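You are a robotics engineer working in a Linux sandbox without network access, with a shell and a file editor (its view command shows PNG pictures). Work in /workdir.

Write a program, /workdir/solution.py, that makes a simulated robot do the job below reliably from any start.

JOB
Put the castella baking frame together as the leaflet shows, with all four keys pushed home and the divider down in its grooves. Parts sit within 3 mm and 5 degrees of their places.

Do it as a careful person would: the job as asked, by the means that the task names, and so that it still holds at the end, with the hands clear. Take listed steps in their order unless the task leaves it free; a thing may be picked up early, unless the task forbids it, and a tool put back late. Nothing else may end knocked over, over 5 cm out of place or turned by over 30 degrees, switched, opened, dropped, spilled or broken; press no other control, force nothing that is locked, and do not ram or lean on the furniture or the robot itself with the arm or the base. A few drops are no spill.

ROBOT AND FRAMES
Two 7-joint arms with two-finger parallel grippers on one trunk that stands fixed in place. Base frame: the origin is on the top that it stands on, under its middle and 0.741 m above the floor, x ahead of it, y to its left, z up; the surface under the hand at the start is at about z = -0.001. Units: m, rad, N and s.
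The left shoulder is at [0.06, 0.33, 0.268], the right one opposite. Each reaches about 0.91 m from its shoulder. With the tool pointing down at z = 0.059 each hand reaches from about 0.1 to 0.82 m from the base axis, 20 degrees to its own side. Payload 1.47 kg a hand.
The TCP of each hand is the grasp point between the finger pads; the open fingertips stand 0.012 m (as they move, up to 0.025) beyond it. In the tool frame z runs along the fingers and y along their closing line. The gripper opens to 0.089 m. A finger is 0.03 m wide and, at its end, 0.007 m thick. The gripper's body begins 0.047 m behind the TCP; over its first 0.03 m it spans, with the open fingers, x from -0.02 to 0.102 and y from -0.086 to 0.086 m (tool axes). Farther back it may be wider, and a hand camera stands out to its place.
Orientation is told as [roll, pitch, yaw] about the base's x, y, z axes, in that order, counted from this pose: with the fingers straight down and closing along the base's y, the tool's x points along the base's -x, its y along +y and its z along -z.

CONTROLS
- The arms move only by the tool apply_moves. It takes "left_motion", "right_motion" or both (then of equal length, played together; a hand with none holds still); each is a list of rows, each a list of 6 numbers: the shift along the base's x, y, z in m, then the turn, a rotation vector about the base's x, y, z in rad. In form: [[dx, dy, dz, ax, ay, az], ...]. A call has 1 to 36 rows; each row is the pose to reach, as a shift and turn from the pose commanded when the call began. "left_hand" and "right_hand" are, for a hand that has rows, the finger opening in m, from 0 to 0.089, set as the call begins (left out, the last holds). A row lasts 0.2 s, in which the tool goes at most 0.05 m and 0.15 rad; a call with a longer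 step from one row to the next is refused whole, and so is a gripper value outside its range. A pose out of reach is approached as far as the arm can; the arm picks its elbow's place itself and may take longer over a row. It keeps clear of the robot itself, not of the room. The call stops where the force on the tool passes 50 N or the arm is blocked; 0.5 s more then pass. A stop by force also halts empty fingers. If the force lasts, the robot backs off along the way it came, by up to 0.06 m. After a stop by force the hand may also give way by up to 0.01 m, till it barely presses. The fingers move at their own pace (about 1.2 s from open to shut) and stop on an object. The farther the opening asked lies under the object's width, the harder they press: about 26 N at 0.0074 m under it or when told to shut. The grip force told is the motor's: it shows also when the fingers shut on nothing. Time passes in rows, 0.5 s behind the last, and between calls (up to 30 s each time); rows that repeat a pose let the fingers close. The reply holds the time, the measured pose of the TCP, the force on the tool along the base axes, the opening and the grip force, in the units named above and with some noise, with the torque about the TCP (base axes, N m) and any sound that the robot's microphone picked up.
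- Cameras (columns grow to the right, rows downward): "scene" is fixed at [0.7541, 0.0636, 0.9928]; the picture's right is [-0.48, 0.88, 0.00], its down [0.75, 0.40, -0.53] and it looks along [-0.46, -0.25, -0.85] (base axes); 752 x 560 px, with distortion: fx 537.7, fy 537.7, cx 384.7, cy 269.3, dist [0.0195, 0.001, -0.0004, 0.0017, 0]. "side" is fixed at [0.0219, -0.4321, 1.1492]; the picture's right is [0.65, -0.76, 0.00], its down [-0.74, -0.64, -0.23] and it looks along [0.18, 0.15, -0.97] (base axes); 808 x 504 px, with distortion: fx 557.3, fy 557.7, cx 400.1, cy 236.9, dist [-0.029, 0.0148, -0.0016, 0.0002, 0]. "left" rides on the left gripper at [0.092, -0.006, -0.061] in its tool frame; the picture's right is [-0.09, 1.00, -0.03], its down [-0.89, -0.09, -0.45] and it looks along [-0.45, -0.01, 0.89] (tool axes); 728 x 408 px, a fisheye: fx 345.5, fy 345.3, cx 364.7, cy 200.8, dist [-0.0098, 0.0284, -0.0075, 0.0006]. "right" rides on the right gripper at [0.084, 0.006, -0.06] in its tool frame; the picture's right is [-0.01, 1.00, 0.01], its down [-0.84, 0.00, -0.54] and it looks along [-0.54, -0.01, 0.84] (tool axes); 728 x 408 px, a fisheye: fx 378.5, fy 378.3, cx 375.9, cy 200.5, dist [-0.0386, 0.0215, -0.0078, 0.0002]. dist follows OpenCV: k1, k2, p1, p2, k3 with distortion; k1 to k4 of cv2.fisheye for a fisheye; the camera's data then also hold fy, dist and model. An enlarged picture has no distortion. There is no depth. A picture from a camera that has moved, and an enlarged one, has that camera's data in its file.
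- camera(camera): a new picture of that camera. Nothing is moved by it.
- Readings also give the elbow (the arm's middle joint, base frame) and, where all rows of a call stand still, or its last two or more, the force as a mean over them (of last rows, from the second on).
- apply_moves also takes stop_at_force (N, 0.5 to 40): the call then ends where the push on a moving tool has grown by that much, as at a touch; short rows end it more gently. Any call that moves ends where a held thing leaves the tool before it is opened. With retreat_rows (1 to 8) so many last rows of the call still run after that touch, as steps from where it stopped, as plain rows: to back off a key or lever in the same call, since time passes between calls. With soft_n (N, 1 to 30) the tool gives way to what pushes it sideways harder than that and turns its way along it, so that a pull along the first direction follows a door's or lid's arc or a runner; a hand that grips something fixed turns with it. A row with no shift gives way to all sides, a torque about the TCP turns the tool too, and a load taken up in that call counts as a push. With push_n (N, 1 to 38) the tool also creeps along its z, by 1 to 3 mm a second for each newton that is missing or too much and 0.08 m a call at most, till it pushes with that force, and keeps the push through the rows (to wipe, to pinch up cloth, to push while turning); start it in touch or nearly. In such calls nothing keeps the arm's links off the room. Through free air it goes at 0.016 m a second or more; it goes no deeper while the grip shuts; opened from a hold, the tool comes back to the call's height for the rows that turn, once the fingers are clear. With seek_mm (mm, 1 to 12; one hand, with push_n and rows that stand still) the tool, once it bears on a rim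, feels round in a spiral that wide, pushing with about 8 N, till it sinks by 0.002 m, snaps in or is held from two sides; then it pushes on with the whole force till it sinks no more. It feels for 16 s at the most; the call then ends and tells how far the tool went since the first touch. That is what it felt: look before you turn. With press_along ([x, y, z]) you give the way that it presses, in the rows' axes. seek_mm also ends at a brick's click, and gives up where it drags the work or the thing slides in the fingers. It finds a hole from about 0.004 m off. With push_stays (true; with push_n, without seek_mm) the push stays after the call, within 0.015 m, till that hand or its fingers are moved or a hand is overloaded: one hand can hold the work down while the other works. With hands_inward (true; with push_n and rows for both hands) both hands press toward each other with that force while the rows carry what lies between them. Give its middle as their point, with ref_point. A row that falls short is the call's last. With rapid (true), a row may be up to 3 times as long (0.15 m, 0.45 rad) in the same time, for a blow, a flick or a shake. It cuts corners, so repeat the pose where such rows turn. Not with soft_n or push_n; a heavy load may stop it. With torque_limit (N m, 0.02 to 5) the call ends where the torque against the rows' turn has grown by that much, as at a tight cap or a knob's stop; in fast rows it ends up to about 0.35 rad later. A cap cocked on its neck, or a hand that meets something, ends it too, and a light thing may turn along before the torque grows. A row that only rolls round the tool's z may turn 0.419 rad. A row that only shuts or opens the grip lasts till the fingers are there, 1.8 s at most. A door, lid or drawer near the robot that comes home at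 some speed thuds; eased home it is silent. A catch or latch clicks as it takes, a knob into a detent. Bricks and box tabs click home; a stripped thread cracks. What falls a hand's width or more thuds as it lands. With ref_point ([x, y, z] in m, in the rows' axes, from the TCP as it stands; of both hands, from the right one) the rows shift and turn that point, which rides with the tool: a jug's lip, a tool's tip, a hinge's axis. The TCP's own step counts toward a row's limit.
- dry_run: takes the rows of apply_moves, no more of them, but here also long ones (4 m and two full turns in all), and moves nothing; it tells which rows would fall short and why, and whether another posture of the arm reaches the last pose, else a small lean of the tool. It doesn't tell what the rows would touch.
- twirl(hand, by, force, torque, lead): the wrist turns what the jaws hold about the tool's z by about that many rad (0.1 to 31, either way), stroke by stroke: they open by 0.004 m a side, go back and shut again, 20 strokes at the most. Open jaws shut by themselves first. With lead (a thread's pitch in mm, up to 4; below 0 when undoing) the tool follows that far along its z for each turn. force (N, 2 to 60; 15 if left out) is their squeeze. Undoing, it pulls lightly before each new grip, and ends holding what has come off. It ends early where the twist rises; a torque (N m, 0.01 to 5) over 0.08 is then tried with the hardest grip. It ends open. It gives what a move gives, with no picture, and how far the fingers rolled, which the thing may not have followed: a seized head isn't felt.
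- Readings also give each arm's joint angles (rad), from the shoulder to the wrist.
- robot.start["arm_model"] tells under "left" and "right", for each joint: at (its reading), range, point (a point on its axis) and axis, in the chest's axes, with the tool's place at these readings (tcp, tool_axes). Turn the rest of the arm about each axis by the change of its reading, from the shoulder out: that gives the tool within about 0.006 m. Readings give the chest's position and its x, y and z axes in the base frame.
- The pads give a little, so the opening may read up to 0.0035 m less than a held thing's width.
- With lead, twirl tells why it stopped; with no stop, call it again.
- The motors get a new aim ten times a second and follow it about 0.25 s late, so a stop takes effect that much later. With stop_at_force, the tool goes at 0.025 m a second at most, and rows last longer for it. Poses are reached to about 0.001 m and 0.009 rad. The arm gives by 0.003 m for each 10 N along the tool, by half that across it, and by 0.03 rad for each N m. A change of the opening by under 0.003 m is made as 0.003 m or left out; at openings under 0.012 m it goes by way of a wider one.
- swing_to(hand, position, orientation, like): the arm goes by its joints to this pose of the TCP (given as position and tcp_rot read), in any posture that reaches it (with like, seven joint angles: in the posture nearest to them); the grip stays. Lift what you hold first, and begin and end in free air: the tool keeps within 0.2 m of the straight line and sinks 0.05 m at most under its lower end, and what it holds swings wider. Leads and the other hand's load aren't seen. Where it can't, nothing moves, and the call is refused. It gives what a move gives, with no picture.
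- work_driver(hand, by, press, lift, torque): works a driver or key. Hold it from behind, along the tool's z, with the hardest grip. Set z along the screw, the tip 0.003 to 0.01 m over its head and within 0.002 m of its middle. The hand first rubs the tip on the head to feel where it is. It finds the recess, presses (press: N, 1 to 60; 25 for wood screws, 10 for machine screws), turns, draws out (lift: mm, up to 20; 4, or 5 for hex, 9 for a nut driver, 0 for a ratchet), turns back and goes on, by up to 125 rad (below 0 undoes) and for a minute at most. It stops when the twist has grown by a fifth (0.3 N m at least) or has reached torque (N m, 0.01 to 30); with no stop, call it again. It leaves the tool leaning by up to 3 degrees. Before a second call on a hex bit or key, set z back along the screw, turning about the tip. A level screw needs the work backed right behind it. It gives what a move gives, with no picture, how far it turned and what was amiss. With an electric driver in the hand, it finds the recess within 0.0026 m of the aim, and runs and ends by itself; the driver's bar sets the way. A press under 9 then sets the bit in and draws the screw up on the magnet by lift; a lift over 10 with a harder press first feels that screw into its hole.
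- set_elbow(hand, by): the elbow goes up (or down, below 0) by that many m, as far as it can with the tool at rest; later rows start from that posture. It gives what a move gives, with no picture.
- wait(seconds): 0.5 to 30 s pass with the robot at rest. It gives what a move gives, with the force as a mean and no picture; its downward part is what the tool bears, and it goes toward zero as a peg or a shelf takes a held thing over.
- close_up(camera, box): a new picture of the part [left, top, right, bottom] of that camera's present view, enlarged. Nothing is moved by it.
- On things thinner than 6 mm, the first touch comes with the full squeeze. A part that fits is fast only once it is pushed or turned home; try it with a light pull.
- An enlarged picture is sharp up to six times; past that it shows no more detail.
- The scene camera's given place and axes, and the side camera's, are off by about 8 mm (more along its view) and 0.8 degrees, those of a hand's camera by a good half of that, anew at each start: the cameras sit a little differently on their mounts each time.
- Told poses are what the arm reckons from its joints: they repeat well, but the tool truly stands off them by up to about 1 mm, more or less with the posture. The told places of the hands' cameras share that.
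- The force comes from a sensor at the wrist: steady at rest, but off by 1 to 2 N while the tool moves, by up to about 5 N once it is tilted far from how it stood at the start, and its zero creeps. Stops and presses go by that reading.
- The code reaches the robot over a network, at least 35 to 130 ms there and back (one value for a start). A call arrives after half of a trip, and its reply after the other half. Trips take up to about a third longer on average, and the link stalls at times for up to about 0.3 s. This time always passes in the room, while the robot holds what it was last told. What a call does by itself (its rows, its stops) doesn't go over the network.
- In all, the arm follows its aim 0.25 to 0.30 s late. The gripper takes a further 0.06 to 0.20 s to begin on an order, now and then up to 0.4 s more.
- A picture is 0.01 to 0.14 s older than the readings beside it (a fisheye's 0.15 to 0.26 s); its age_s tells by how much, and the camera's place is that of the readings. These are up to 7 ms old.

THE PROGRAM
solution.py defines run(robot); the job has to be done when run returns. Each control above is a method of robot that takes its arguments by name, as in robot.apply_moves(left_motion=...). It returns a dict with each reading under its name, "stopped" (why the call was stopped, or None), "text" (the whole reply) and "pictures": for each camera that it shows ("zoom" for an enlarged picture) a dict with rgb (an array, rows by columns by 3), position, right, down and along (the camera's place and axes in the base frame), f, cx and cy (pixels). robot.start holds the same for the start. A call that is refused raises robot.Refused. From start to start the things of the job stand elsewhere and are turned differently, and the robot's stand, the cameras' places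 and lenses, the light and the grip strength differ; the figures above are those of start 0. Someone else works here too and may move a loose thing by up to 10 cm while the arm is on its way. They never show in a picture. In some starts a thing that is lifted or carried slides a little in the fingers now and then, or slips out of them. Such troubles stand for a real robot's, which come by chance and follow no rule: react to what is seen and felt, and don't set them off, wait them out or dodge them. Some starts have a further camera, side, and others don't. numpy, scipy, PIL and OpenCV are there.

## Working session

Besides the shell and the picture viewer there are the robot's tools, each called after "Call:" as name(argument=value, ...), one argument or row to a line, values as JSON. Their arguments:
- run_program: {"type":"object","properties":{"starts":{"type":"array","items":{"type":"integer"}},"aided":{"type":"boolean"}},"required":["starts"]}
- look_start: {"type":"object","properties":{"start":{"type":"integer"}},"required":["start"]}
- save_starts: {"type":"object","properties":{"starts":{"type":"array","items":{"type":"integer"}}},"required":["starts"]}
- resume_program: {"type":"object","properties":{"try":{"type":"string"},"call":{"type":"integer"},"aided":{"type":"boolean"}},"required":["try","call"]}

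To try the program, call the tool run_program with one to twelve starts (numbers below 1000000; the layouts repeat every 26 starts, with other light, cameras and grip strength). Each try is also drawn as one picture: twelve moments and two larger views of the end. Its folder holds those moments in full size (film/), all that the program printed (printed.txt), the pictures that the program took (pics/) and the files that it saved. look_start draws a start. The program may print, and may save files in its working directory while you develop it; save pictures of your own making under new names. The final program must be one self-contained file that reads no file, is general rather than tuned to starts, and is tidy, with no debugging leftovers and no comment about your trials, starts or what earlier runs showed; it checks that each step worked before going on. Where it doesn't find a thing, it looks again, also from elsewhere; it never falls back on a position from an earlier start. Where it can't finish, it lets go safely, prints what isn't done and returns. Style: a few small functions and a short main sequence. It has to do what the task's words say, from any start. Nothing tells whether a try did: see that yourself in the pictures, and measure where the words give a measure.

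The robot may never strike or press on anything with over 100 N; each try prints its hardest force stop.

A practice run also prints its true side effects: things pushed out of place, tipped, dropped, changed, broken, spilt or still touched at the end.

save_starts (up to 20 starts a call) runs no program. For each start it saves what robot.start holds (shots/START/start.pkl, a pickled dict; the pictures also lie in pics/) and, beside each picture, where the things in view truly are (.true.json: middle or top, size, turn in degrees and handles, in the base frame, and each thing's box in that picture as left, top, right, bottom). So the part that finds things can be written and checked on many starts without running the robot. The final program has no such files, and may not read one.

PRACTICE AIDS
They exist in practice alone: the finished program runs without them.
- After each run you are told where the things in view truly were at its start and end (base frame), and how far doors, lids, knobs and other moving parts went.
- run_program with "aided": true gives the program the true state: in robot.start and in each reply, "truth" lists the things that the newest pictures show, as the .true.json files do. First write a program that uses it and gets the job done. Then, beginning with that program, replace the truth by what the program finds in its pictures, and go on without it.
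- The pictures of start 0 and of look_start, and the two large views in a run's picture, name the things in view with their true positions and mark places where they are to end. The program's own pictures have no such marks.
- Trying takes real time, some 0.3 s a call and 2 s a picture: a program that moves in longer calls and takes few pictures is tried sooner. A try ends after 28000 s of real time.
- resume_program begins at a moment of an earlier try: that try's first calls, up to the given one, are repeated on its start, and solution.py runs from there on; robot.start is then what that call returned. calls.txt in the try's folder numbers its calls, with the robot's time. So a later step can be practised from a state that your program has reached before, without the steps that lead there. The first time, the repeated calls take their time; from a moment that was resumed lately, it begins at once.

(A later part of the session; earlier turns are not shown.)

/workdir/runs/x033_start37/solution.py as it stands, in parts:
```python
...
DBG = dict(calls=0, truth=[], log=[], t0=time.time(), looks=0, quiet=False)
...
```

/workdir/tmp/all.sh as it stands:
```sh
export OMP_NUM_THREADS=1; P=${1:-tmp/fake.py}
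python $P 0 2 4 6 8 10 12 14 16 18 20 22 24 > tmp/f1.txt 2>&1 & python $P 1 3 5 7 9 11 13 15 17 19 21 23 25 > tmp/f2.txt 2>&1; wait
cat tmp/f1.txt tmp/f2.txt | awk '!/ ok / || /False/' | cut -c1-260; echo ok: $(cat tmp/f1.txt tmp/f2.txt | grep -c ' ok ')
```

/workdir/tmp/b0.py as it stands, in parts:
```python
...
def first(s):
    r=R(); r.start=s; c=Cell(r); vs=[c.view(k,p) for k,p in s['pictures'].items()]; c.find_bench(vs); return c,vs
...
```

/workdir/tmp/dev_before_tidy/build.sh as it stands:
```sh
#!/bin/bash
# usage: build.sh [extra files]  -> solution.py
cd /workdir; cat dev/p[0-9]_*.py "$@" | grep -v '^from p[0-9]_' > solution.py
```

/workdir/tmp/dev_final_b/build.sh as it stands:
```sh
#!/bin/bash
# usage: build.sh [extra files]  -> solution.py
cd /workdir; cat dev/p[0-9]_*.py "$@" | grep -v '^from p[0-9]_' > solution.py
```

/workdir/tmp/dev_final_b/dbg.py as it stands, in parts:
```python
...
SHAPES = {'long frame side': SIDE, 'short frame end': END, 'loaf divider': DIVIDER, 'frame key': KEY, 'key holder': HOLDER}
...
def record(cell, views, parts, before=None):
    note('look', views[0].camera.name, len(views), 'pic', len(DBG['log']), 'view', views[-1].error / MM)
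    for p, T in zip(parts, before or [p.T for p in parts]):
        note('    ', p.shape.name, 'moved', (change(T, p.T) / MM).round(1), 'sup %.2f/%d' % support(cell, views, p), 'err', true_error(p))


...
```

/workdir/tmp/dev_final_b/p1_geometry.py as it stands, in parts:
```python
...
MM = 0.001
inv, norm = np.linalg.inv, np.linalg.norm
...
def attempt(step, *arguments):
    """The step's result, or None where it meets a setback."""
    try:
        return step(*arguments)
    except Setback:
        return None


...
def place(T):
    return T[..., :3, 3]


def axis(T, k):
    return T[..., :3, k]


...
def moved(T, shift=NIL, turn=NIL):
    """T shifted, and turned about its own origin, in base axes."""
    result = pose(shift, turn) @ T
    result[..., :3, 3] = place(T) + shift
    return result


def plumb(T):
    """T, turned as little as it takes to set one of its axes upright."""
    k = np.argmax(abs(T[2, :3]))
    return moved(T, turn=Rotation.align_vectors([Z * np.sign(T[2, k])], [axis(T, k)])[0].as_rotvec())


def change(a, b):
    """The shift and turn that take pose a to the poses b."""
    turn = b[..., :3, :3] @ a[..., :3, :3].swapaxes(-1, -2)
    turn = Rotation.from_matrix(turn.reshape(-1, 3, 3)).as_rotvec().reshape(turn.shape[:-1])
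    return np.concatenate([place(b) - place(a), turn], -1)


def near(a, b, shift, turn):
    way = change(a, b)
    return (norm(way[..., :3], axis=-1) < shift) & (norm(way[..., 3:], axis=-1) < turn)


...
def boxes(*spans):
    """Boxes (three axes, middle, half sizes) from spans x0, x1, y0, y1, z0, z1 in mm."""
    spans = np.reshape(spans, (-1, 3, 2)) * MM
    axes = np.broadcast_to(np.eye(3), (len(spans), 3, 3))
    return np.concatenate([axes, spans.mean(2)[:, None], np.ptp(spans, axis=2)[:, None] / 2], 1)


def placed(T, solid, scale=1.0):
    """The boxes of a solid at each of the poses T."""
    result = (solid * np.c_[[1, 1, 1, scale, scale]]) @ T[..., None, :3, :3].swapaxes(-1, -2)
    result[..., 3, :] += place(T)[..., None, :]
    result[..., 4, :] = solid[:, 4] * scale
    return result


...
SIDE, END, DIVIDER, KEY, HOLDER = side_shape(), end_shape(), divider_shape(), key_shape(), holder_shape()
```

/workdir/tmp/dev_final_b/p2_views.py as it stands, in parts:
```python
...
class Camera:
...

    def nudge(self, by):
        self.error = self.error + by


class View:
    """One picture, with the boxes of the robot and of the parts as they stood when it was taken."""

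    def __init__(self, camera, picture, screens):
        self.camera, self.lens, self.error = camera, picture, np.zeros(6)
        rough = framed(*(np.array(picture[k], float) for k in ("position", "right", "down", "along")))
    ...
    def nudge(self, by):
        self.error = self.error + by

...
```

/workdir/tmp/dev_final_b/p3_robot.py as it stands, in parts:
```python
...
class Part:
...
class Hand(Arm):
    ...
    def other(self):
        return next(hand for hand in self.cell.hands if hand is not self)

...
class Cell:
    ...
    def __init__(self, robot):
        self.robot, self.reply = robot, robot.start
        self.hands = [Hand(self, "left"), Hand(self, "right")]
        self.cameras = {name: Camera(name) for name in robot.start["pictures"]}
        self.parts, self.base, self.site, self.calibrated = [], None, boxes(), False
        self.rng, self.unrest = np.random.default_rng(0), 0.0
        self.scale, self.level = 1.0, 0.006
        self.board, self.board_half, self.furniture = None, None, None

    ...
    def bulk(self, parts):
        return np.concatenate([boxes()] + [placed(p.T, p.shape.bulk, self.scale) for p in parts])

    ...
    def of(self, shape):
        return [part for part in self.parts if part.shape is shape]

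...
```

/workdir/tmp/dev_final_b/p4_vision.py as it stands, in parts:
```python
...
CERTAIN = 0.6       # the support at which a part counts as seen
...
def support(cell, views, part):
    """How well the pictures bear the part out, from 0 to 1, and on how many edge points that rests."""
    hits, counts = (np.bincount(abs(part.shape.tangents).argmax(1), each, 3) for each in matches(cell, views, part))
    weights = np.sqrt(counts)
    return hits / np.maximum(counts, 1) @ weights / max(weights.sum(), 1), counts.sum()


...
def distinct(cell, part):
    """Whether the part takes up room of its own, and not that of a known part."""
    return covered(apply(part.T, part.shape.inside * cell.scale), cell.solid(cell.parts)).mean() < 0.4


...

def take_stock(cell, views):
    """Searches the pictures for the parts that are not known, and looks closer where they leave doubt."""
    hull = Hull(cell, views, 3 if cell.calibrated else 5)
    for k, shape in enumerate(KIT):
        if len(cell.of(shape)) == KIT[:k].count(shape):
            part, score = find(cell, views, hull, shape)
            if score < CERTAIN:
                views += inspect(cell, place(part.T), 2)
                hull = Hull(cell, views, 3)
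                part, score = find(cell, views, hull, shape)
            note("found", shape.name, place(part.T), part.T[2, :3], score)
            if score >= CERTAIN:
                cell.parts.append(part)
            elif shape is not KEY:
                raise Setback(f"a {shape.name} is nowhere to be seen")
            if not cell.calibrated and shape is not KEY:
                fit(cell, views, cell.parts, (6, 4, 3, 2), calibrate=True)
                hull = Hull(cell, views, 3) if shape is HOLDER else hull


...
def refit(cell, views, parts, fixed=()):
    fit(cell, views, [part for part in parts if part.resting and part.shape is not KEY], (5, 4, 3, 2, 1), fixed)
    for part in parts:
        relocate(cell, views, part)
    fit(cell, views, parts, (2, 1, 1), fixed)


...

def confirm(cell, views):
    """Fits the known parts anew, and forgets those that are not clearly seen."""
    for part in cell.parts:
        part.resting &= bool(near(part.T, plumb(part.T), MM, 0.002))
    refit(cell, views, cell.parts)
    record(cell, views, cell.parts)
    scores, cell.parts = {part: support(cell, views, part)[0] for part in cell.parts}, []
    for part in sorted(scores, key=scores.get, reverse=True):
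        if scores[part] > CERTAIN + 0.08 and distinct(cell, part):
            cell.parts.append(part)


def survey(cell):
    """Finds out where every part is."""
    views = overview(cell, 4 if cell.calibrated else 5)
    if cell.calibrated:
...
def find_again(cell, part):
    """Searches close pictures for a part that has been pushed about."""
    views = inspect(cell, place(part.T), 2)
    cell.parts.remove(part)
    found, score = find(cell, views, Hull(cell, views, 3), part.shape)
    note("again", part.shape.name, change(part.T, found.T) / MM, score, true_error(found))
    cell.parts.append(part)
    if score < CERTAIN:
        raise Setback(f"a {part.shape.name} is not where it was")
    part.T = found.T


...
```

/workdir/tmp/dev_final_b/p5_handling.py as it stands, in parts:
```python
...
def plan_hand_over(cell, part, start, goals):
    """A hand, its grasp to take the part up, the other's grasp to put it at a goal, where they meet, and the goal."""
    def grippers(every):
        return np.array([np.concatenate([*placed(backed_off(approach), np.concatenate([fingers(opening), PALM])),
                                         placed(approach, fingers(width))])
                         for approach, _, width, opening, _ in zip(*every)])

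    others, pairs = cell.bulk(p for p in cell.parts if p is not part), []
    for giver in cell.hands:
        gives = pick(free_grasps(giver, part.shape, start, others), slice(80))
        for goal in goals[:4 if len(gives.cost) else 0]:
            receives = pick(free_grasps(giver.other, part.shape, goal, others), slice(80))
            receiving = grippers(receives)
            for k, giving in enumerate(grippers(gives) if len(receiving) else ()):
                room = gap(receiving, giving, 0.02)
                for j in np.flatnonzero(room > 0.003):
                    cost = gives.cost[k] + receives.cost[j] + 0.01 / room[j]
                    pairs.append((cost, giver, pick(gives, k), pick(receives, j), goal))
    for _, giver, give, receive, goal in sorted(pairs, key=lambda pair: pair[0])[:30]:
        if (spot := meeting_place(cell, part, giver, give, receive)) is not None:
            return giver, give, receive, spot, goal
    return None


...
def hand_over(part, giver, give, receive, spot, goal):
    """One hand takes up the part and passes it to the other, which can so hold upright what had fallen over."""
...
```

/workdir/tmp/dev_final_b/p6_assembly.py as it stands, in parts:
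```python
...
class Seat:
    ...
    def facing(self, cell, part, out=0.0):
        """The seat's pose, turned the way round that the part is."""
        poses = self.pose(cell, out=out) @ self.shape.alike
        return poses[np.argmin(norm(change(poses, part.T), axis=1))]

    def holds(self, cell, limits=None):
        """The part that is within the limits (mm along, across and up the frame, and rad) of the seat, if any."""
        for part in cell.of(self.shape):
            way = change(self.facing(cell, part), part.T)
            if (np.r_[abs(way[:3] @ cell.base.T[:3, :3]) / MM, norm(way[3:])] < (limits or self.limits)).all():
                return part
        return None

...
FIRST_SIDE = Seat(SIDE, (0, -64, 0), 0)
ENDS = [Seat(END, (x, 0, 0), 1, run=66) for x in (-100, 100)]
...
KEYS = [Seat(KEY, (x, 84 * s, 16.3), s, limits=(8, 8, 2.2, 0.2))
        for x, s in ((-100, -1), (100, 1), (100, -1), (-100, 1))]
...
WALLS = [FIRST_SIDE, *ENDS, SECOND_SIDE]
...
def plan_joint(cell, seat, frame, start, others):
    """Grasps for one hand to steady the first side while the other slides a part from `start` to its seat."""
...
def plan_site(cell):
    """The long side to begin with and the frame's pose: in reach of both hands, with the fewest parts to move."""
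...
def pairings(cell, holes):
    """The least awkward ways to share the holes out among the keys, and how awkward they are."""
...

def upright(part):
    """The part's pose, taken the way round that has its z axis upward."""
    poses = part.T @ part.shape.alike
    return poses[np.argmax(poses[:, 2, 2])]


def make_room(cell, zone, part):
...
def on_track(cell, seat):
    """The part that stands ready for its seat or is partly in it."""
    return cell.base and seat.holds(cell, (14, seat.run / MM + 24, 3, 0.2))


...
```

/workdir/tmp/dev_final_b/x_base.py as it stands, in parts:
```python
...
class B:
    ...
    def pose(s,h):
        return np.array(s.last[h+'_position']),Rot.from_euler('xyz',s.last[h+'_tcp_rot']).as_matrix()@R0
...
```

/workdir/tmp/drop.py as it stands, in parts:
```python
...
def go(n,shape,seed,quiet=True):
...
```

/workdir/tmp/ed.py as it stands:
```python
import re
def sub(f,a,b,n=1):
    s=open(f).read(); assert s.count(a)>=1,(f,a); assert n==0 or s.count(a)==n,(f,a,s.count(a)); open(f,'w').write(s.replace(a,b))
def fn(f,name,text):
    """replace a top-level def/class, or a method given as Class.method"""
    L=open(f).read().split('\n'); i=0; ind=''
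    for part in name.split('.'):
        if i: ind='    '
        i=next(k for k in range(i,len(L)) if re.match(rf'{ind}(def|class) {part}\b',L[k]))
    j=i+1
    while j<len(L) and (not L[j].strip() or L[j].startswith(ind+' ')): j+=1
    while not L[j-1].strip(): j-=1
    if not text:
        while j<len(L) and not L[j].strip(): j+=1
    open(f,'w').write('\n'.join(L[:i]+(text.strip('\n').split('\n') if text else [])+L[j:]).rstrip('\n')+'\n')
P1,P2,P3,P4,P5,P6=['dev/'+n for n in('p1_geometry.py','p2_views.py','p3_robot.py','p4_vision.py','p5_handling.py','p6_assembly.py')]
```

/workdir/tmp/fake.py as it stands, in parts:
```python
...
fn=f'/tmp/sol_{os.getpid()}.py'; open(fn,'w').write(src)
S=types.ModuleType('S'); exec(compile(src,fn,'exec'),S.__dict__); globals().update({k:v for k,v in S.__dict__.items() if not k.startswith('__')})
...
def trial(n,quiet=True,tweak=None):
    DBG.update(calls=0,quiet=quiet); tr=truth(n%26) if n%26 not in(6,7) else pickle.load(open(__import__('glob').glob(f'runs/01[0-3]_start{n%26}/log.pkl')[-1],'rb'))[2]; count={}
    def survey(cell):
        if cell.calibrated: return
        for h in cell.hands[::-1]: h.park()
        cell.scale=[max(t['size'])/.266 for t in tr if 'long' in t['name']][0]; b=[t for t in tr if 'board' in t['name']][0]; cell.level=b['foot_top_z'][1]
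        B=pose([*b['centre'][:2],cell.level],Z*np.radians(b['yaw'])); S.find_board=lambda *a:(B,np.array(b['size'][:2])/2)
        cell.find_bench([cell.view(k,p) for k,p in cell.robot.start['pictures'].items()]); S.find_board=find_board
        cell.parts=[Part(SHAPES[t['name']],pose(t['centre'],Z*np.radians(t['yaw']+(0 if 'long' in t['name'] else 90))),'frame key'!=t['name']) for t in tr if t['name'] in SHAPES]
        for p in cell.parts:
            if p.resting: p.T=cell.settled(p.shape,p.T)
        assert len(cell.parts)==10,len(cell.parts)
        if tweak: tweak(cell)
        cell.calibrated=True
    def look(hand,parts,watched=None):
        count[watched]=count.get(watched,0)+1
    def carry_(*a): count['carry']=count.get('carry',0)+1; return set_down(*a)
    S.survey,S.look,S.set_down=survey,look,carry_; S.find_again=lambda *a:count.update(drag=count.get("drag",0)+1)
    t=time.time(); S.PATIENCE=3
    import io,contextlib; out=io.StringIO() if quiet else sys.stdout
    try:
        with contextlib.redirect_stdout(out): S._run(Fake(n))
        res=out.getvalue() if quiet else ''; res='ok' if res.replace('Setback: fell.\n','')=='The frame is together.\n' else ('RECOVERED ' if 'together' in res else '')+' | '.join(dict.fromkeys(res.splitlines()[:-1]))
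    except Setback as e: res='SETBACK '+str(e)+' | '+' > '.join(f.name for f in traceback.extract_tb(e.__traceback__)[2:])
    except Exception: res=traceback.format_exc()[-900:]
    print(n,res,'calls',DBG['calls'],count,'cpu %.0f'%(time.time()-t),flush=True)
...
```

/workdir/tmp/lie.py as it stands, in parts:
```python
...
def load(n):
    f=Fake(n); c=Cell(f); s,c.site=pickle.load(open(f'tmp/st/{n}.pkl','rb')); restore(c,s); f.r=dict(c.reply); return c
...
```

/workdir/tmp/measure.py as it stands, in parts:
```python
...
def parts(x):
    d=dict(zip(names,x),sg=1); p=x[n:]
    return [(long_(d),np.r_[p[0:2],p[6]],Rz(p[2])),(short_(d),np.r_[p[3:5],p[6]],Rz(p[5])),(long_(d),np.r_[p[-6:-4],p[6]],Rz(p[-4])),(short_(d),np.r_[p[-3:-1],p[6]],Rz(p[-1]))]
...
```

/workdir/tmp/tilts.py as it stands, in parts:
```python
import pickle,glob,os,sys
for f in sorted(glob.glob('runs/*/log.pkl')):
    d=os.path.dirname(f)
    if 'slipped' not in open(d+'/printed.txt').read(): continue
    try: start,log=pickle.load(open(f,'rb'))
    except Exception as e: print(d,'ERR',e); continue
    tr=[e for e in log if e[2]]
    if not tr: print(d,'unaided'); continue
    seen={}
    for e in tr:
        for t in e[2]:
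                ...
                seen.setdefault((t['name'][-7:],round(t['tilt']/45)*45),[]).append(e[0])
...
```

```bash
cd /workdir && export PYTHONPATH=$PYTHONPATH:tmp && python3 - <<'E'
from ed import *
sub(P3,'''        self.parts, self.base, self.site, self.calibrated = [], None, boxes(), False
''','''        self.parts, self.lost, self.base, self.site, self.calibrated = [], [], None, boxes(), False
''')
sub(P3,'''    def nudge(self, by):
        self.T = moved(self.T, by[:3], by[3:])
''','''    def nudge(self, by):
        self.T = moved(self.T, by[:3], by[3:])

    def keep_top(self, before):
        """Takes the pose the way round that the part has most likely toppled into from its pose before."""
        poses, foot = self.T @ self.shape.alike, pose(-self.shape.half * Z)
        way = change(before @ foot, poses @ foot)
        self.T = poses[np.argmin(20 * norm(way[:, :2], axis=1) + norm(way[:, 3:], axis=1))]
''')
sub(P4,'''            if score >= CERTAIN:
                cell.parts.append(part)
''','''            if score >= CERTAIN:
                recognise(cell, part)
''')
sub(P4,'''def take_stock(cell, views):''','''def recognise(cell, part):
    """Adds the part to the known ones, as the nearest of its shape that had been lost from sight."""
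    cell.parts.append(part)
    if lost := [other for other in cell.lost if other.shape is part.shape]:
        former = min(lost, key=lambda other: norm(place(other.T) - place(part.T)))
        cell.lost.remove(former)
        part.keep_top(former.T)


def take_stock(cell, views):''')
fn(P4,'confirm','''
def confirm(cell, views):
    """Fits the known parts anew, and counts as lost those that are not clearly seen."""
    expected = {part: part.T for part in cell.parts}
    for part in cell.parts:
        part.resting &= bool(near(part.T, plumb(part.T), MM, 0.002))
    refit(cell, views, cell.parts)
    record(cell, views, cell.parts)
    scores, cell.parts = {part: support(cell, views, part)[0] for part in cell.parts}, []
    for part in sorted(scores, key=scores.get, reverse=True):
        if scores[part] > CERTAIN + 0.08 and distinct(cell, part):
            cell.parts.append(part)
        else:
            cell.lost.append(Part(part.shape, expected[part]))
''')
sub(P4,'''    part.T = found.T
''','''    found.keep_top(part.T)
    part.T = found.T
''')
sub(P5,'''    for _, giver, give, receive, goal in sorted(pairs, key=lambda pair: pair[0])[:30]:
''','''    pairs.sort(key=lambda pair: pair[0])
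    top_up = [pair for pair in pairs if pair[-1][2, 2] > -0.5]
    top_down = [pair for pair in pairs if pair[-1][2, 2] <= -0.5]
    for _, giver, give, receive, goal in top_up[:30] + top_down[:30]:
''')
fn(P6,'upright','''
def upright(part):
    """The part's pose; where it stands, taken the way round that has its z axis upward."""
    poses = part.T @ part.shape.alike
    return part.T if part.fallen else poses[np.argmax(poses[:, 2, 2])]
''')
sub('tmp/fake.py','''    S.survey,S.look,S.set_down=''','''    def hand_over_(*a): count['DOWN' if a[-1][2,2]<-.5 else 'up']=1; return hand_over(*a)
    S.hand_over=hand_over_
    S.survey,S.look,S.set_down=''')
E
cat > tmp/falls3.py <<'E'
from rp import *
by={x.name:x for x in SHAPES.values()}
for d,log in pickle.load(open('tmp/falls.pkl','rb')).items():
    prev=None
    for c,p,tr,st in log:
        cur=[(n,T) for n,T,r in st['parts']]
        if len(cur)<10: continue
        if prev:
            for n in ('long side','short end','divider'):
                A=[T for m,T in prev if m==n]; B=[T for m,T in cur if m==n]
                new=[T for T in B if abs(T[2,2])<.7 and not any(abs(U[2,2])<.9 for U in A)]
                old=[U for U in A if not any(near(U,T,.005,.1) for T in B)]
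                for T in new:
                    q=Part(by[n],T); q.keep_top(old[0]); print(d,c,n,'model z',T[:3,2],'top',q.T[:3,2],'x',q.T[:3,0])
        prev=cur
E
python3 tmp/falls3.py; SH=SIDE,END,DIVIDER timeout 570 bash tmp/all.sh tmp/drop.py; cat tmp/f1.txt tmp/f2.txt | grep -c "'up'";  cat tmp/f1.txt tmp/f2.txt | grep DOWN
```

```text
018_start8 209 short end model z [-1.    0.06  0.  ] top [-1.    0.06  0.  ] x [-0.06 -1.   -0.  ]
018_start8 209 divider model z [ 1.   -0.09 -0.02] top [-1.    0.09  0.02] x [-0.09 -0.97 -0.23]
018_start8 257 short end model z [ 0.77 -0.64  0.  ] top [-0.77  0.64 -0.  ] x [-0.64 -0.77  0.  ]
024_start0 87 long side model z [-0.52 -0.86  0.  ] top [-0.52 -0.86  0.  ] x [ 0.86 -0.52  0.  ]
024_start12 95 short end model z [ 0.9   0.42 -0.09] top [-0.9  -0.42  0.09] x [ 0.42 -0.91 -0.  ]
024_start12 95 divider model z [0.9  0.43 0.  ] top [-0.9  -0.43 -0.  ] x [ 0.43 -0.9   0.  ]
024_start13 146 short end model z [-0.98 -0.22  0.  ] top [-0.98 -0.22  0.  ] x [-0.22  0.98  0.  ]
024_start15 142 short end model z [-0.99  0.15  0.  ] top [-0.99  0.15  0.  ] x [0.15 0.99 0.  ]
026_start8 227 short end model z [-1.    0.08 -0.  ] top [ 1.   -0.08  0.  ] x [0.08 1.   0.  ]
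026_start8 227 divider model z [ 0.94 -0.21 -0.27] top [-0.94  0.21  0.27] x [-0.22 -0.98 -0.02]
029_start58 223 long side model z [ 0.55 -0.84  0.  ] top [ 0.55 -0.84  0.  ] x [-0.84 -0.55  0.  ]
033_start29 102 short end model z [ 1.    0.08 -0.  ] top [-1.   -0.08  0.  ] x [-0.08  1.    0.  ]
033_start36 173 short end model z [-0.34  0.94 -0.  ] top [-0.34  0.94 -0.  ] x [0.94 0.34 0.  ]
034_start37 171 long side model z [ 0.96 -0.28  0.  ] top [-0.96  0.28 -0.  ] x [-0.28 -0.96  0.  ]
034_start48 135 long side model z [-0.48  0.88  0.  ] top [-0.48  0.88  0.  ] x [-0.88 -0.48 -0.  ]
037_start48 90 long side model z [-0.48  0.88  0.  ] top [-0.48  0.88  0.  ] x [-0.88 -0.48 -0.  ]
038_start215 615 short end model z [ 0.8  -0.61  0.04] top [-0.8   0.61 -0.04] x [ 0.61  0.79 -0.08]
041_start219 99 short end model z [-0.2  -0.96  0.19] top [ 0.2   0.96 -0.19] x [ 0.98 -0.21  0.01]
56
```

```bash
cd /workdir && sleep 200; pgrep -fa drop.py; cat tmp/f1.txt tmp/f2.txt | grep -c " ok "; cat tmp/f1.txt tmp/f2.txt | grep -v " ok " | cut -c1-250; cat tmp/f1.txt tmp/f2.txt | grep -c DOWN; dev/build.sh dev/dbg.py; python3 -m py_compile solution.py
```

```text
56
short end 0 6 Setback: fell. | Setback: the hands have no room to slide the short end home. calls 88 {None: 14, 'carry': 4, 'up': 1} cpu 29
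0
```

```bash
cd /workdir && export PYTHONPATH=$PYTHONPATH:tmp OMP_NUM_THREADS=1; (SH=END python tmp/drop.py 6 -v 2>&1 | cut -c1-200 | tail -30) ; mkdir -p /tmp/old && cd /tmp/old && ln -sfn /workdir/tmp/dev_final_b dev && ln -sfn /workdir/tmp tmp && ln -sfn /workdir/shots shots && ln -sfn /workdir/runs runs && SH=END python tmp/drop.py 6 2>&1 | cut -c1-200
```

```text
#18 site 2.11 72.7 [0.41 0.19 0.04] [ 0.26 -0.97  0.  ]
#18 site 2.18 48.3 [0.45 0.13 0.04] [-0.97 -0.26  0.  ]
#18 lift short end left 1.79 0.0362 [0.   0.   0.03] [ 0.  0. -1.]
#22 grip short end 0.0162 0.0182 [0. 0. 0.]
#27 set down [ 0.  0.  0. -0. -0. -0.]
#29 joint left 7.08 [0.   0.   0.03] [ 0.  0. -1.] [-0.01  0.    0.03] [ 0.3   0.   -0.96]
#37 grip long side 0.0162 0.0182 [0. 0. 0.]
#41 grip short end 0.0162 0.0182 [0. 0. 0.]
#42 slid False [ 0.  0.  0. -0. -0. -0.] [0. 0. 0.] [0. 0. 0.]
#43 slid False [ 0.  0.  0. -0. -0. -0.] [0. 0. 0.] [0. 0. 0.]
#44 slid False [ 0.  0.  0. -0. -0. -0.] [0. 0. 0.] [0. 0. 0.]
#51 home [-0.  -1.5  0. ]
#51 hand over [0.36 0.09 0.17] [0.02 0.   0.03] [ 0.  0. -1.]
#51 lift short end left 5.91 0.0818 [-0.04 -0.01  0.  ] [0. 1. 0.]
#56 grip short end 0.0688 0.0708 [0. 0. 0.]
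#65 grip short end 0.0162 0.0182 [0. 0. 0.]
#72 set down [-0.  0.  0. -0. -0. -0.]
#74 lift long side right 3.55 0.0524 [0.02 0.   0.03] [ 0.   -0.18 -0.98]
#79 grip long side 0.0162 0.0182 [0. 0. 0.]
#84 set down [ 0. -0.  0. -0.  0. -0.]
#86 SETBACK assemble join slide_home plan plan_joint
Setback: the hands have no room to slide the short end home.
#86 SETBACK assemble join slide_home plan plan_joint
Setback: the hands have no room to slide the short end home.
#86 SETBACK assemble join slide_home plan plan_joint
Setback: the hands have no room to slide the short end home.
#86 SETBACK assemble join slide_home plan plan_joint
Setback: the hands have no room to slide the short end home.
Not in place: short end, long side, key, key, key, key, divider.
6  calls 88 {None: 14, 'carry': 4, 'up': 1} cpu 26
short end 0 6 Setback: fell. | Setback: the hands have no room to slide the short end home. calls 88 {None: 14, 'carry': 4, 'up': 1} cpu 26
```

```bash
cd /workdir && ls tmp/*.py | tr '\n' ' '; grep -l "def draw\|def top\|def plot" tmp/*.py
```

```text
tmp/b0.py tmp/b1.py tmp/bd.py tmp/bd2.py tmp/bd3.py tmp/bd4.py tmp/chk.py tmp/col.py tmp/cont.py tmp/draw.py tmp/drop.py tmp/dry.py tmp/e.py tmp/ed.py tmp/fake.py tmp/falls.py tmp/falls2.py tmp/falls3.py tmp/fell.py tmp/final.py tmp/final_a.py tmp/final_b.py tmp/first.py tmp/first2.py tmp/gr.py tmp/k1.py tmp/k2.py tmp/k3.py tmp/keys.py tmp/lay.py tmp/leaf.py tmp/lie.py tmp/m.py tmp/measure.py tmp/mem.py tmp/mont.py tmp/mv.py tmp/off.py tmp/pil.py tmp/pil2.py tmp/rnd.py tmp/rnd2.py tmp/rp.py tmp/see.py tmp/t1.py tmp/t2.py tmp/t3.py tmp/t4.py tmp/t5.py tmp/t6.py tmp/tb.py tmp/tile.py tmp/tilts.py tmp/why.py tmp/why6.py tmp/whyd.py tmp/draw.py
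tmp/drop.py
```

```bash
cd /workdir && export PYTHONPATH=$PYTHONPATH:tmp OMP_NUM_THREADS=1; cat tmp/draw.py; cat > tmp/w7.py <<'E'
from drop import *
from draw import *
go(6,END,0)
cell=DBG['cell']
for p in cell.parts: print(p.shape.name,place(p.T),axis(p.T,0),axis(p.T,2),p is cell.base)
seat=[s for s in ENDS if not s.holds(cell)][0]; part=on_track(cell,seat)
print(change(seat.facing(cell,part,1),part.T), axis(seat.pose(cell),0))
for label,T in (('actual',part.T),('nominal',seat.pose(cell,out=1))):
  for skip in [None]+cell.parts[:10]:
    if skip is part or skip and skip.shape is KEY: continue
    r=attempt(plan_joint,cell,seat,None,T,cell.bulk(p for p in cell.parts if p is not part and p is not skip)); print(label,skip and (skip.shape.name,place(skip.T)),r and (r[0],r[1].name))
E
python tmp/w7.py
```

```text
import sys,pickle; sys.path[:0]=['dev','tmp']
from p3_robot import *
class R: pass
C=np.array(list(itertools.product((-1,1),repeat=3)))
def draw_boxes(im,v,B,col,k=1):
    for b in B:
        P=b[3]+(C*b[4])@b[:3]
        for i,j in itertools.combinations(range(8),2):
            if abs(C[i]-C[j]).sum()==2:
                q,ok=v.project(np.linspace(P[i],P[j],12))
                if ok.sum()>1: cv2.polylines(im,[((q[ok]+.5)*k-.5).round().astype(np.int32)],False,col,1,cv2.LINE_AA)
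if __name__=='__main__':
  for n,(s,c) in enumerate(((7,'side'),(11,'side'),(6,'side'),(0,'side'))):
    r=R(); r.start=pickle.load(open(f'shots/{s}/start.pkl','rb')); cell=Cell(r); v=cell.view(c,r.start['pictures'][c]); im=v.lens['rgb'][...,::-1].copy()
    for h in cell.hands:
        for b,col in zip(h.standing()[-3:],((0,0,255),(0,160,0),(255,0,0))): draw_boxes(im,v,[b],col)
    cv2.imwrite(f'tmp/w{n}.png',im)
short end 0 6 ok calls 217 {None: 25, 'carry': 4, True: 10} cpu 14
long side [0.45 0.04 0.04] [0.97 0.26 0.  ] [0. 0. 1.] True
short end [0.54 0.12 0.04] [-0.26  0.97  0.  ] [0. 0. 1.] False
long side [0.42 0.16 0.04] [-0.97 -0.26  0.  ] [0. 0. 1.] False
divider [0.44 0.1  0.04] [-0.26  0.97  0.  ] [0. 0. 1.] False
key [0.56 0.04 0.06] [ 0.26 -0.97  0.  ] [0. 0. 1.] False
key [0.51 0.21 0.06] [-0.26  0.97  0.  ] [0. 0. 1.] False
short end [0.34 0.07 0.04] [-0.26  0.97  0.  ] [0. 0. 1.] False
key [0.32 0.15 0.06] [-0.26  0.97  0.  ] [0. 0. 1.] False
key [ 0.36 -0.01  0.06] [ 0.26 -0.97  0.  ] [0. 0. 1.] False
key holder [0.77 0.3  0.03] [ 0.16 -0.99  0.  ] [0. 0. 1.] FalseTraceback (most recent call last):
  File "/workdir/tmp/w7.py", line 6, in <module>
    seat=[s for s in ENDS if not s.holds(cell)][0]; part=on_track(cell,seat)
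         ~~~~~~~~~~~~~~~~~~~~~~~~~~~~~~~~~~~~~~^^^
IndexError: list index out of range
```

```bash
cd /workdir && export PYTHONPATH=$PYTHONPATH:tmp OMP_NUM_THREADS=1; sed -i '/from draw/d' tmp/w7.py; python tmp/w7.py
```

```text
short end 0 6 Setback: fell. | Setback: the hands have no room to slide the short end home. calls 88 {None: 14, 'carry': 4, 'up': 1} cpu 26
long side [0.45 0.04 0.04] [0.97 0.26 0.  ] [0. 0. 1.] True
short end [0.54 0.12 0.04] [-0.26  0.97  0.  ] [0. 0. 1.] False
long side [0.16 0.07 0.04] [-0.34 -0.94  0.  ] [0. 0. 1.] False
divider [0.71 0.26 0.04] [-0.26  0.97  0.  ] [0. 0. 1.] False
key [0.75 0.39 0.06] [ 0.16 -0.99  0.  ] [0. 0. 1.] False
key [0.76 0.33 0.06] [ 0.16 -0.99  0.  ] [0. 0. 1.] False
short end [0.32 0.14 0.04] [-0.26  0.97  0.  ] [0. 0. 1.] False
key [0.77 0.27 0.06] [ 0.16 -0.99  0.  ] [0. 0. 1.] False
key [0.78 0.21 0.06] [ 0.07 -1.    0.  ] [0. 0. 1.] False
key holder [0.77 0.3  0.03] [ 0.16 -0.99  0.  ] [0. 0. 1.] False
[0. 0. 0. 0. 0. 0.] [-0.26  0.97  0.  ]
actual None None
actual ('long side', array([0.45, 0.04, 0.04])) (np.float64(11.204629498045069), 'right')
actual ('short end', array([0.54, 0.12, 0.04])) (np.float64(11.149555393628502), 'right')
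actual ('long side', array([0.16, 0.07, 0.04])) None
actual ('divider', array([0.71, 0.26, 0.04])) None
actual ('key holder', array([0.77, 0.3 , 0.03])) None
nominal None None
nominal ('long side', array([0.45, 0.04, 0.04])) (np.float64(11.318984184663478), 'right')
nominal ('short end', array([0.54, 0.12, 0.04])) (np.float64(11.178792554990999), 'right')
nominal ('long side', array([0.16, 0.07, 0.04])) None
nominal ('divider', array([0.71, 0.26, 0.04])) None
nominal ('key holder', array([0.77, 0.3 , 0.03])) None
```

```bash
cd /workdir && export PYTHONPATH=$PYTHONPATH:tmp OMP_NUM_THREADS=1; cat > tmp/site.py <<'E'
from fake import *
def ps(cell):
    t=time.time(); side,frame=plan_site(cell); sys.stderr.write(f'{N} {(place(frame)*1000).round()[:2]} {axis(frame,1)[:2]} stays {near(FIRST_SIDE.pose(cell, frame), upright(side), MM, 0.01)} strain {rehearse(cell,frame):.0f}\n'); raise KeyError
S.plan_site=ps
for N in sys.argv[1:]: trial(int(N))
E
mv tmp/site.py tmp/sites.py
python3 - <<'E'
from ed import *
fn(P6,'rehearse','''
def rehearse(cell, frame):
    """How awkward it would be to build the frame at this pose, whichever end goes in first."""
    def strain(seat):
        walls = [placed(wall.pose(cell, frame), wall.shape.bulk, cell.scale) for wall in WALLS[:3] if wall is not seat]
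        others = np.concatenate([cell.bulk(cell.of(HOLDER) + cell.of(KEY)), *walls])
        return plan_joint(cell, seat, frame, seat.pose(cell, frame, 1), others)[0]

    return sum(map(strain, WALLS[1:])) + pairings(cell, np.array([seat.pose(cell, frame) for seat in KEYS]))[1]
''')
E
(python tmp/sites.py $(seq 0 25) 2> tmp/s_new.txt >/dev/null) & (cd /tmp/old; python tmp/sites.py $(seq 0 25) 2> tmp/s_old.txt > /dev/null); wait; paste tmp/s_old.txt tmp/s_new.txt
```

```text
0 [391.  30.] [0.1  0.99] stays False strain 38	0 [391.  30.] [0.1  0.99] stays False strain 38
1 [478. -26.] [ 1.   -0.03] stays False strain 38	1 [478. -26.] [ 1.   -0.03] stays False strain 38
2 [449.  18.] [0.98 0.21] stays False strain 39	2 [449.  18.] [0.98 0.21] stays False strain 39
3 [360.  93.] [-0.99 -0.1 ] stays False strain 38	3 [360.  93.] [ 0.1  -0.99] stays False strain 38
4 [434. -20.] [0.98 0.19] stays False strain 38	4 [434. -20.] [0.98 0.19] stays False strain 38
5 [432.  14.] [0.97 0.24] stays False strain 38	5 [432.  14.] [0.97 0.24] stays False strain 38
6 [437.  99.] [-0.26  0.97] stays False strain 47	6 [469. 136.] [-0.26  0.97] stays False strain 50
7 [ 437. -123.] [ 0.97 -0.22] stays False strain 40	7 [ 437. -123.] [ 0.97 -0.22] stays False strain 40
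8 [499. -48.] [ 0.99 -0.12] stays False strain 38	8 [499. -48.] [ 0.99 -0.12] stays False strain 38
9 [478.  37.] [0.97 0.24] stays False strain 40	9 [478.  37.] [0.97 0.24] stays False strain 40
10 [471.   1.] [-0.03 -1.  ] stays False strain 39	10 [471.   1.] [-0.03 -1.  ] stays False strain 39
11 [479. -94.] [ 0.98 -0.17] stays False strain 39	11 [479. -94.] [ 0.98 -0.17] stays False strain 39
12 [459.  10.] [0.99 0.14] stays False strain 38	12 [459.  10.] [0.99 0.14] stays False strain 38
13 [463.  47.] [-0.24  0.97] stays False strain 38	13 [463.  47.] [-0.24  0.97] stays False strain 39
14 [381.   8.] [-0.12 -0.99] stays False strain 38	14 [381.   8.] [-0.12 -0.99] stays False strain 38
15 [494.  38.] [0.99 0.1 ] stays True strain 38	15 [494.  38.] [0.99 0.1 ] stays True strain 38
16 [477. -27.] [ 1.   -0.02] stays False strain 38	16 [477. -27.] [ 1.   -0.02] stays False strain 38
17 [466.  12.] [0.98 0.21] stays False strain 40	17 [466.  12.] [0.98 0.21] stays False strain 40
18 [365.  -4.] [1.   0.03] stays False strain 38	18 [365.  -4.] [1.   0.03] stays False strain 38
19 [387.  57.] [-0.98  0.21] stays True strain 38	19 [387.  57.] [-0.98  0.21] stays True strain 38
20 [349.  -7.] [-0.9   0.44] stays True strain 38	20 [349.  -7.] [-0.9   0.44] stays True strain 39
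21 [467.   7.] [0.99 0.12] stays False strain 38	21 [467.   7.] [0.99 0.12] stays False strain 38
22 [380.  -8.] [0.02 1.  ] stays False strain 38	22 [380.  -8.] [0.02 1.  ] stays False strain 38
23 [386. -32.] [ 0.17 -0.98] stays False strain 37	23 [383. -12.] [-0.17  0.98] stays False strain 38
24 [465. -25.] [-0.26 -0.97] stays False strain 39	24 [465. -25.] [-0.26 -0.97] stays False strain 39
25 [389.  31.] [0. 1.] stays False strain 37	25 [389.  31.] [0. 1.] stays False strain 37
```

```bash
cd /workdir && export PYTHONPATH=$PYTHONPATH:tmp; dev/build.sh dev/dbg.py; python3 -m py_compile solution.py; timeout 560 bash tmp/all.sh
```

```text
ok: 26
```

Call:
run_program(
  starts=[9116,29,36,48,58,219],
  aided=true,
)

```text
start 9116: the program ran to its end; ended at 851 s after 473 calls; force stops 0; side effects: none; picture: runs/049_start9116/film.png
truly, at the start (base frame, m): long frame side middle [0.52, -0.058, 0.036], turned 64.0 degrees; short frame end middle [0.324, -0.081, 0.036], turned -149.0 degrees; long frame side middle [0.857, -0.136, 0.036], turned 73.0 degrees; loaf divider middle [0.258, -0.063, 0.036], turned -162.0 degrees; frame key middle [0.176, -0.196, 0.049], turned -4.0 degrees; frame key middle [0.173, -0.114, 0.05], turned -5.0 degrees; short frame end middle [0.707, -0.107, 0.036], turned -151.0 degrees; frame key middle [0.167, -0.071, 0.049], turned 11.0 degrees; frame key middle [0.184, -0.02, 0.05], turned 4.0 degrees; leaflet middle [0.539, -0.351, 0.125], turned 179.0 degrees; green prep board middle [0.516, -0.07, -0.002], turned 179.0 degrees; key holder middle [0.19, -0.107, 0.026], turned 4.0 degrees
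truly, at the end (base frame, m): long frame side middle [0.415, -0.024, 0.036], turned -92.0 degrees; short frame end middle [0.479, 0.066, 0.036], turned 87.0 degrees; long frame side middle [0.535, -0.03, 0.036], turned 87.0 degrees; loaf divider middle [0.476, -0.027, 0.036], turned 87.0 degrees; frame key middle [0.4, 0.07, 0.052], turned 87.0 degrees; frame key middle [0.392, -0.116, 0.052], turned 87.0 degrees; short frame end middle [0.471, -0.12, 0.036], turned 87.0 degrees; frame key middle [0.558, 0.062, 0.052], turned -93.0 degrees; frame key middle [0.55, -0.124, 0.052], turned -92.0 degrees; leaflet middle [0.539, -0.351, 0.125], turned 179.0 degrees; open biscuit bag middle [0.223, -0.716, 0.114], turned 65.0 degrees; bag sealer power button middle [0.474, -0.749, 0.132], slid to -0.0 (shut 0.0, open 0.004)
truly, parts that move: bag sealer power button slides from 0 (shut) to 4 (open) mm: -0 at the start, -0 to -0 on the way, -0 at the end
Setback: a short end slipped out of the right hand.
Setback: a short end slipped out of the right hand.
Setback: a key is not where it was.
The frame is together.
calls 473 pictures 115 real 1443 cpu 114

start 29: the program ran to its end; ended at 667 s after 368 calls; force stops 0; side effects: none; picture: runs/049_start29/film.png
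truly, at the start (base frame, m): long frame side middle [0.354, 0.206, 0.04], turned -2.0 degrees; short frame end middle [0.473, 0.001, 0.04], turned 10.0 degrees; long frame side middle [0.288, 0.578, 0.04], turned -133.0 degrees; loaf divider middle [0.362, -0.101, 0.04], turned -62.0 degrees; frame key middle [0.489, -0.167, 0.054], turned 93.0 degrees; frame key middle [0.43, -0.17, 0.054], turned 93.0 degrees; short frame end middle [0.31, 0.389, 0.04], turned 108.0 degrees; frame key middle [0.371, -0.173, 0.054], turned 93.0 degrees; frame key middle [0.313, -0.176, 0.054], turned 93.0 degrees; leaflet middle [0.602, 0.201, 0.127], turned -84.0 degrees; green prep board middle [0.324, 0.17, 0.0], turned -84.0 degrees; key holder middle [0.404, -0.171, 0.029], turned 93.0 degrees
truly, at the end (base frame, m): long frame side middle [0.354, 0.156, 0.04], turned -174.0 degrees; short frame end middle [0.457, 0.104, 0.04], turned -174.0 degrees; long frame side middle [0.368, 0.031, 0.04], turned 6.0 degrees; loaf divider middle [0.361, 0.093, 0.04], turned 7.0 degrees; frame key middle [0.448, 0.186, 0.056], turned 6.0 degrees; frame key middle [0.274, 0.0, 0.056], turned -174.0 degrees; short frame end middle [0.264, 0.083, 0.04], turned -174.0 degrees; frame key middle [0.467, 0.021, 0.056], turned -174.0 degrees; frame key middle [0.255, 0.165, 0.056], turned 7.0 degrees
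Setback: a short end slipped out of the left hand.
The frame is together.
calls 368 pictures 88 real 1185 cpu 75

start 36: the program ran to its end; ended at 739 s after 391 calls; force stops 0; side effects: none; picture: runs/049_start36/film.png
truly, at the start (base frame, m): long frame side middle [0.492, -0.209, 0.041], turned -179.0 degrees; short frame end middle [0.383, -0.124, 0.041], turned 107.0 degrees; long frame side middle [0.838, -0.155, 0.041], turned -177.0 degrees; loaf divider middle [0.236, -0.07, 0.041], turned -176.0 degrees; frame key middle [0.174, -0.17, 0.056], turned 5.0 degrees; frame key middle [0.168, -0.108, 0.056], turned 5.0 degrees; short frame end middle [0.623, -0.086, 0.041], turned -100.0 degrees; frame key middle [0.163, -0.047, 0.056], turned 5.0 degrees; frame key middle [0.158, 0.014, 0.056], turned 5.0 degrees; leaflet middle [0.484, -0.35, 0.126], turned 178.0 degrees; green prep board middle [0.509, -0.07, -0.001], turned 178.0 degrees; key holder middle [0.166, -0.081, 0.029], turned 5.0 degrees; bag sealer power button middle [0.46, -0.749, 0.133], slid to -0.0 (shut 0.0, open 0.004); open biscuit bag middle [0.248, -0.724, 0.114], turned -98.0 degrees
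truly, at the end (base frame, m): long frame side middle [0.473, -0.069, 0.041], turned -3.0 degrees; short frame end middle [0.375, 0.002, 0.041], turned -3.0 degrees; long frame side middle [0.479, 0.062, 0.041], turned 177.0 degrees; loaf divider middle [0.476, -0.004, 0.041], turned -3.0 degrees; frame key middle [0.573, -0.095, 0.058], turned 177.0 degrees; frame key middle [0.379, 0.089, 0.058], turned -3.0 degrees; short frame end middle [0.577, -0.008, 0.041], turned 177.0 degrees; frame key middle [0.37, -0.084, 0.058], turned 177.0 degrees; frame key middle [0.582, 0.078, 0.058], turned -3.0 degrees; leaflet middle [0.484, -0.35, 0.126], turned 178.0 degrees; open biscuit bag middle [0.248, -0.724, 0.114], turned -98.0 degrees; bag sealer power button middle [0.46, -0.749, 0.133], slid to -0.0 (shut 0.0, open 0.004)
truly, parts that move: bag sealer power button slides from 0 (shut) to 4 (open) mm: -0 at the start, -0 to -0 on the way, -0 at the end
Setback: a short end slipped out of the left hand.
Setback: a short end slipped out of the left hand.
The frame is together.
calls 391 pictures 99 real 1279 cpu 89

start 48: the program ran to its end; ended at 855 s after 470 calls; force stops 0; side effects: none; picture: runs/049_start48/film.png
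truly, at the start (base frame, m): long frame side middle [0.399, -0.036, 0.045], turned -150.0 degrees; short frame end middle [0.436, -0.196, 0.045], turned -76.0 degrees; long frame side middle [0.413, 0.32, 0.045], turned -43.0 degrees; loaf divider middle [0.374, -0.262, 0.045], turned 78.0 degrees; frame key middle [0.46, -0.352, 0.06], turned 86.0 degrees; frame key middle [0.401, -0.329, 0.06], turned 90.0 degrees; short frame end middle [0.415, 0.183, 0.045], turned -87.0 degrees; frame key middle [0.34, -0.343, 0.06], turned 86.0 degrees; frame key middle [0.262, -0.319, 0.06], turned 98.0 degrees; key holder middle [0.374, -0.345, 0.034], turned 86.0 degrees; green prep board middle [0.352, -0.008, 0.005], turned -91.0 degrees; leaflet middle [0.632, -0.011, 0.132], turned -91.0 degrees
truly, at the end (base frame, m): long frame side middle [0.378, -0.075, 0.045], turned 0.0 degrees; short frame end middle [0.478, -0.01, 0.045], turned -180.0 degrees; long frame side middle [0.378, 0.054, 0.045], turned -180.0 degrees; loaf divider middle [0.377, -0.011, 0.045], turned -180.0 degrees; frame key middle [0.278, 0.074, 0.062], turned -1.0 degrees; frame key middle [0.478, -0.095, 0.062], turned 180.0 degrees; short frame end middle [0.278, -0.011, 0.045], turned 0.0 degrees; frame key middle [0.279, -0.096, 0.062], turned 180.0 degrees; frame key middle [0.478, 0.075, 0.062], turned 0.0 degrees; key holder middle [0.373, -0.345, 0.034], turned 86.0 degrees
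Setback: a long side slipped out of the left hand.
Setback: a long side slipped out of the left hand.
Setback: a key slipped out of the right hand.
The frame is together.
calls 470 pictures 114 real 1454 cpu 114

start 58: the program ran to its end; ended at 617 s after 324 calls; force stops 0; side effects: none; picture: runs/049_start58/film.png
truly, at the start (base frame, m): long frame side middle [0.474, 0.322, 0.04], turned -174.0 degrees; short frame end middle [0.55, 0.232, 0.04], turned 135.0 degrees; long frame side middle [0.144, 0.157, 0.04], turned -125.0 degrees; loaf divider middle [0.706, 0.264, 0.04], turned 15.0 degrees; frame key middle [0.752, 0.39, 0.055], turned -171.0 degrees; frame key middle [0.762, 0.33, 0.055], turned -171.0 degrees; short frame end middle [0.326, 0.129, 0.04], turned 125.0 degrees; frame key middle [0.772, 0.269, 0.055], turned -171.0 degrees; frame key middle [0.781, 0.209, 0.055], turned -176.0 degrees; leaflet middle [0.385, 0.448, 0.125], turned 15.0 degrees; green prep board middle [0.458, 0.177, -0.001], turned 15.0 degrees; bag sealer power button middle [0.307, 0.841, 0.133], slid to -0.0 (shut 0.0, open 0.004)
truly, at the end (base frame, m): long frame side middle [0.484, 0.072, 0.04], turned 15.0 degrees; short frame end middle [0.563, 0.161, 0.04], turned 15.0 degrees; long frame side middle [0.449, 0.198, 0.04], turned -165.0 degrees; loaf divider middle [0.467, 0.134, 0.04], turned -165.0 degrees; frame key middle [0.586, 0.078, 0.057], turned -165.0 degrees; frame key middle [0.541, 0.244, 0.057], turned 15.0 degrees; short frame end middle [0.369, 0.109, 0.04], turned -165.0 degrees; frame key middle [0.346, 0.192, 0.057], turned 15.0 degrees; frame key middle [0.392, 0.026, 0.057], turned -165.0 degrees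; leaflet middle [0.385, 0.448, 0.125], turned 15.0 degrees; key holder middle [0.766, 0.303, 0.029], turned -171.0 degrees
truly, parts that move: bag sealer power button slides from 0 (shut) to 4 (open) mm: -0 at the start, -0 to -0 on the way, -0 at the end
The frame is together.
calls 324 pictures 75 real 1074 cpu 64

start 219: the program ran to its end; ended at 925 s after 485 calls; force stops 0; side effects: none; picture: runs/049_start219/film.png
truly, at the start (base frame, m): long frame side middle [0.62, -0.166, 0.042], turned -114.0 degrees; short frame end middle [0.32, -0.124, 0.042], turned 3.0 degrees; long frame side middle [0.852, -0.242, 0.042], turned 97.0 degrees; loaf divider middle [0.272, -0.139, 0.042], turned -8.0 degrees; frame key middle [0.17, -0.199, 0.057], turned -10.0 degrees; frame key middle [0.164, -0.14, 0.057], turned -12.0 degrees; short frame end middle [0.573, -0.184, 0.042], turned -23.0 degrees; frame key middle [0.177, -0.08, 0.057], turned -12.0 degrees; frame key middle [0.19, -0.019, 0.057], turned -12.0 degrees; open biscuit bag middle [0.154, -0.748, 0.116], turned 93.0 degrees; bag sealer power button middle [0.383, -0.81, 0.134], slid to -0.0 (shut 0.0, open 0.004); open biscuit bag middle [0.14, -0.848, 0.116], turned -103.0 degrees; bag sealer arm middle [0.385, -0.946, 0.253], turned to -0.0 degrees (shut 0.0, open 24.0); green prep board middle [0.531, -0.146, 0.0], turned 170.0 degrees; leaflet middle [0.48, -0.421, 0.127], turned 170.0 degrees; wrapping cloth middle [-0.094, -0.81, 0.105], its own corners [[-0.175, -0.639, 0.105], [-0.231, -0.93, 0.105], [-0.022, -0.976, 0.105], [0.034, -0.685, 0.105]], 100% lying open
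truly, at the end (base frame, m): long frame side middle [0.399, -0.08, 0.042], turned -101.0 degrees; short frame end middle [0.444, -0.192, 0.042], turned 79.0 degrees; long frame side middle [0.529, -0.105, 0.042], turned 79.0 degrees; loaf divider middle [0.465, -0.093, 0.042], turned 79.0 degrees; frame key middle [0.529, -0.209, 0.059], turned -101.0 degrees; frame key middle [0.569, -0.01, 0.059], turned -102.0 degrees; short frame end middle [0.484, 0.007, 0.042], turned -101.0 degrees; frame key middle [0.359, -0.175, 0.059], turned 78.0 degrees; frame key middle [0.399, 0.024, 0.059], turned 78.0 degrees; leaflet middle [0.48, -0.421, 0.127], turned 170.0 degrees; open biscuit bag middle [0.154, -0.748, 0.116], turned 93.0 degrees; bag sealer power button middle [0.383, -0.81, 0.134], slid to -0.0 (shut 0.0, open 0.004)
truly, parts that move: bag sealer power button slides from 0 (shut) to 4 (open) mm: -0 at the start, -0 to -0 on the way, -0 at the end; bag sealer arm turns from 0 (shut) to 24 (open) degrees: -0 at the start, -0 to -0 on the way, -0 at the end; packing bench first top drawer slides from 0 (shut) to 328 (open) mm: 0 at the start, 0 to 0 on the way, 0 at the end
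Setback: a short end slipped out of the right hand.
Setback: a key slipped out of the left hand.
Setback: a divider slipped out of the left hand.
The frame is together.
calls 485 pictures 122 real 1619 cpu 131
```

```bash
cd /workdir && export PYTHONPATH=$PYTHONPATH:tmp; sed -i "s#glob.glob('runs/\*/log.pkl')#glob.glob(f'runs/{sys.argv[1]}*/log.pkl')#" tmp/tilts.py; python3 tmp/tilts.py 049; cat tmp/chk.py | head -30; grep -c "hand over" runs/049*/notes.txt
```

```text
runs/049_start219 {('ame end', 90): (73, 110)} last 485
runs/049_start29 {} last 368
runs/049_start36 {('ame end', 90): (144, 169)} last 391
runs/049_start48 {} last 470
runs/049_start9116 {('ame end', 90): (117, 172)} last 473
"""true deviations at the end of aided runs"""
from rp import *
for run in sorted(sum((glob.glob(f'runs/{a}*') for a in sys.argv[1:]),[])):
    start,log=pickle.load(open(run+'/log.pkl','rb')); T={}
    for e in log[-10:]:
        for t in e[2]:
            if t['name'] in SHAPES and 'size' in t: T[t['name'],tuple(np.round(t['centre'],2))]=t
    of=lambda w:[t for t in T.values() if w in t['name']]
    a,b=(np.array(t['centre']) for t in of('long')[:2]); s=max(of('long')[0]['size'])/.266; y=unit((b-a)*[1,1,0])
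    e=[np.array(t['centre']) for t in of('short')]; x=unit((e[0]-e[1])*[1,1,0]); F=framed((a+b)/2,x,np.cross(Z,x),Z)
    dev=lambda w,n:np.max([norm(abs(apply(inv(F),np.array([t['centre']]))[0])/MM-np.array(n)*s) for t in of(w)]).round(1)
    txt=open(run+'/notes.txt').read()
    print(run[5:],'side',dev('long',(0,64,0)),'end',dev('short',(100,0,0)),'key',dev('frame key',(100,84,16.3)),'div',dev('divider',(0,0,0)),'tilt',max(min(t['tilt'],180-t['tilt']) for t in T.values()),'blocked',txt.count('was blocked')//2,'astray',txt.count('ASTRAY'),'setbacks',txt.count('SETBACK'),'thud',txt.count('thud'))
runs/049_start219/notes.txt:2
runs/049_start29/notes.txt:0
runs/049_start36/notes.txt:1
runs/049_start48/notes.txt:1
runs/049_start58/notes.txt:0
runs/049_start9116/notes.txt:4
```

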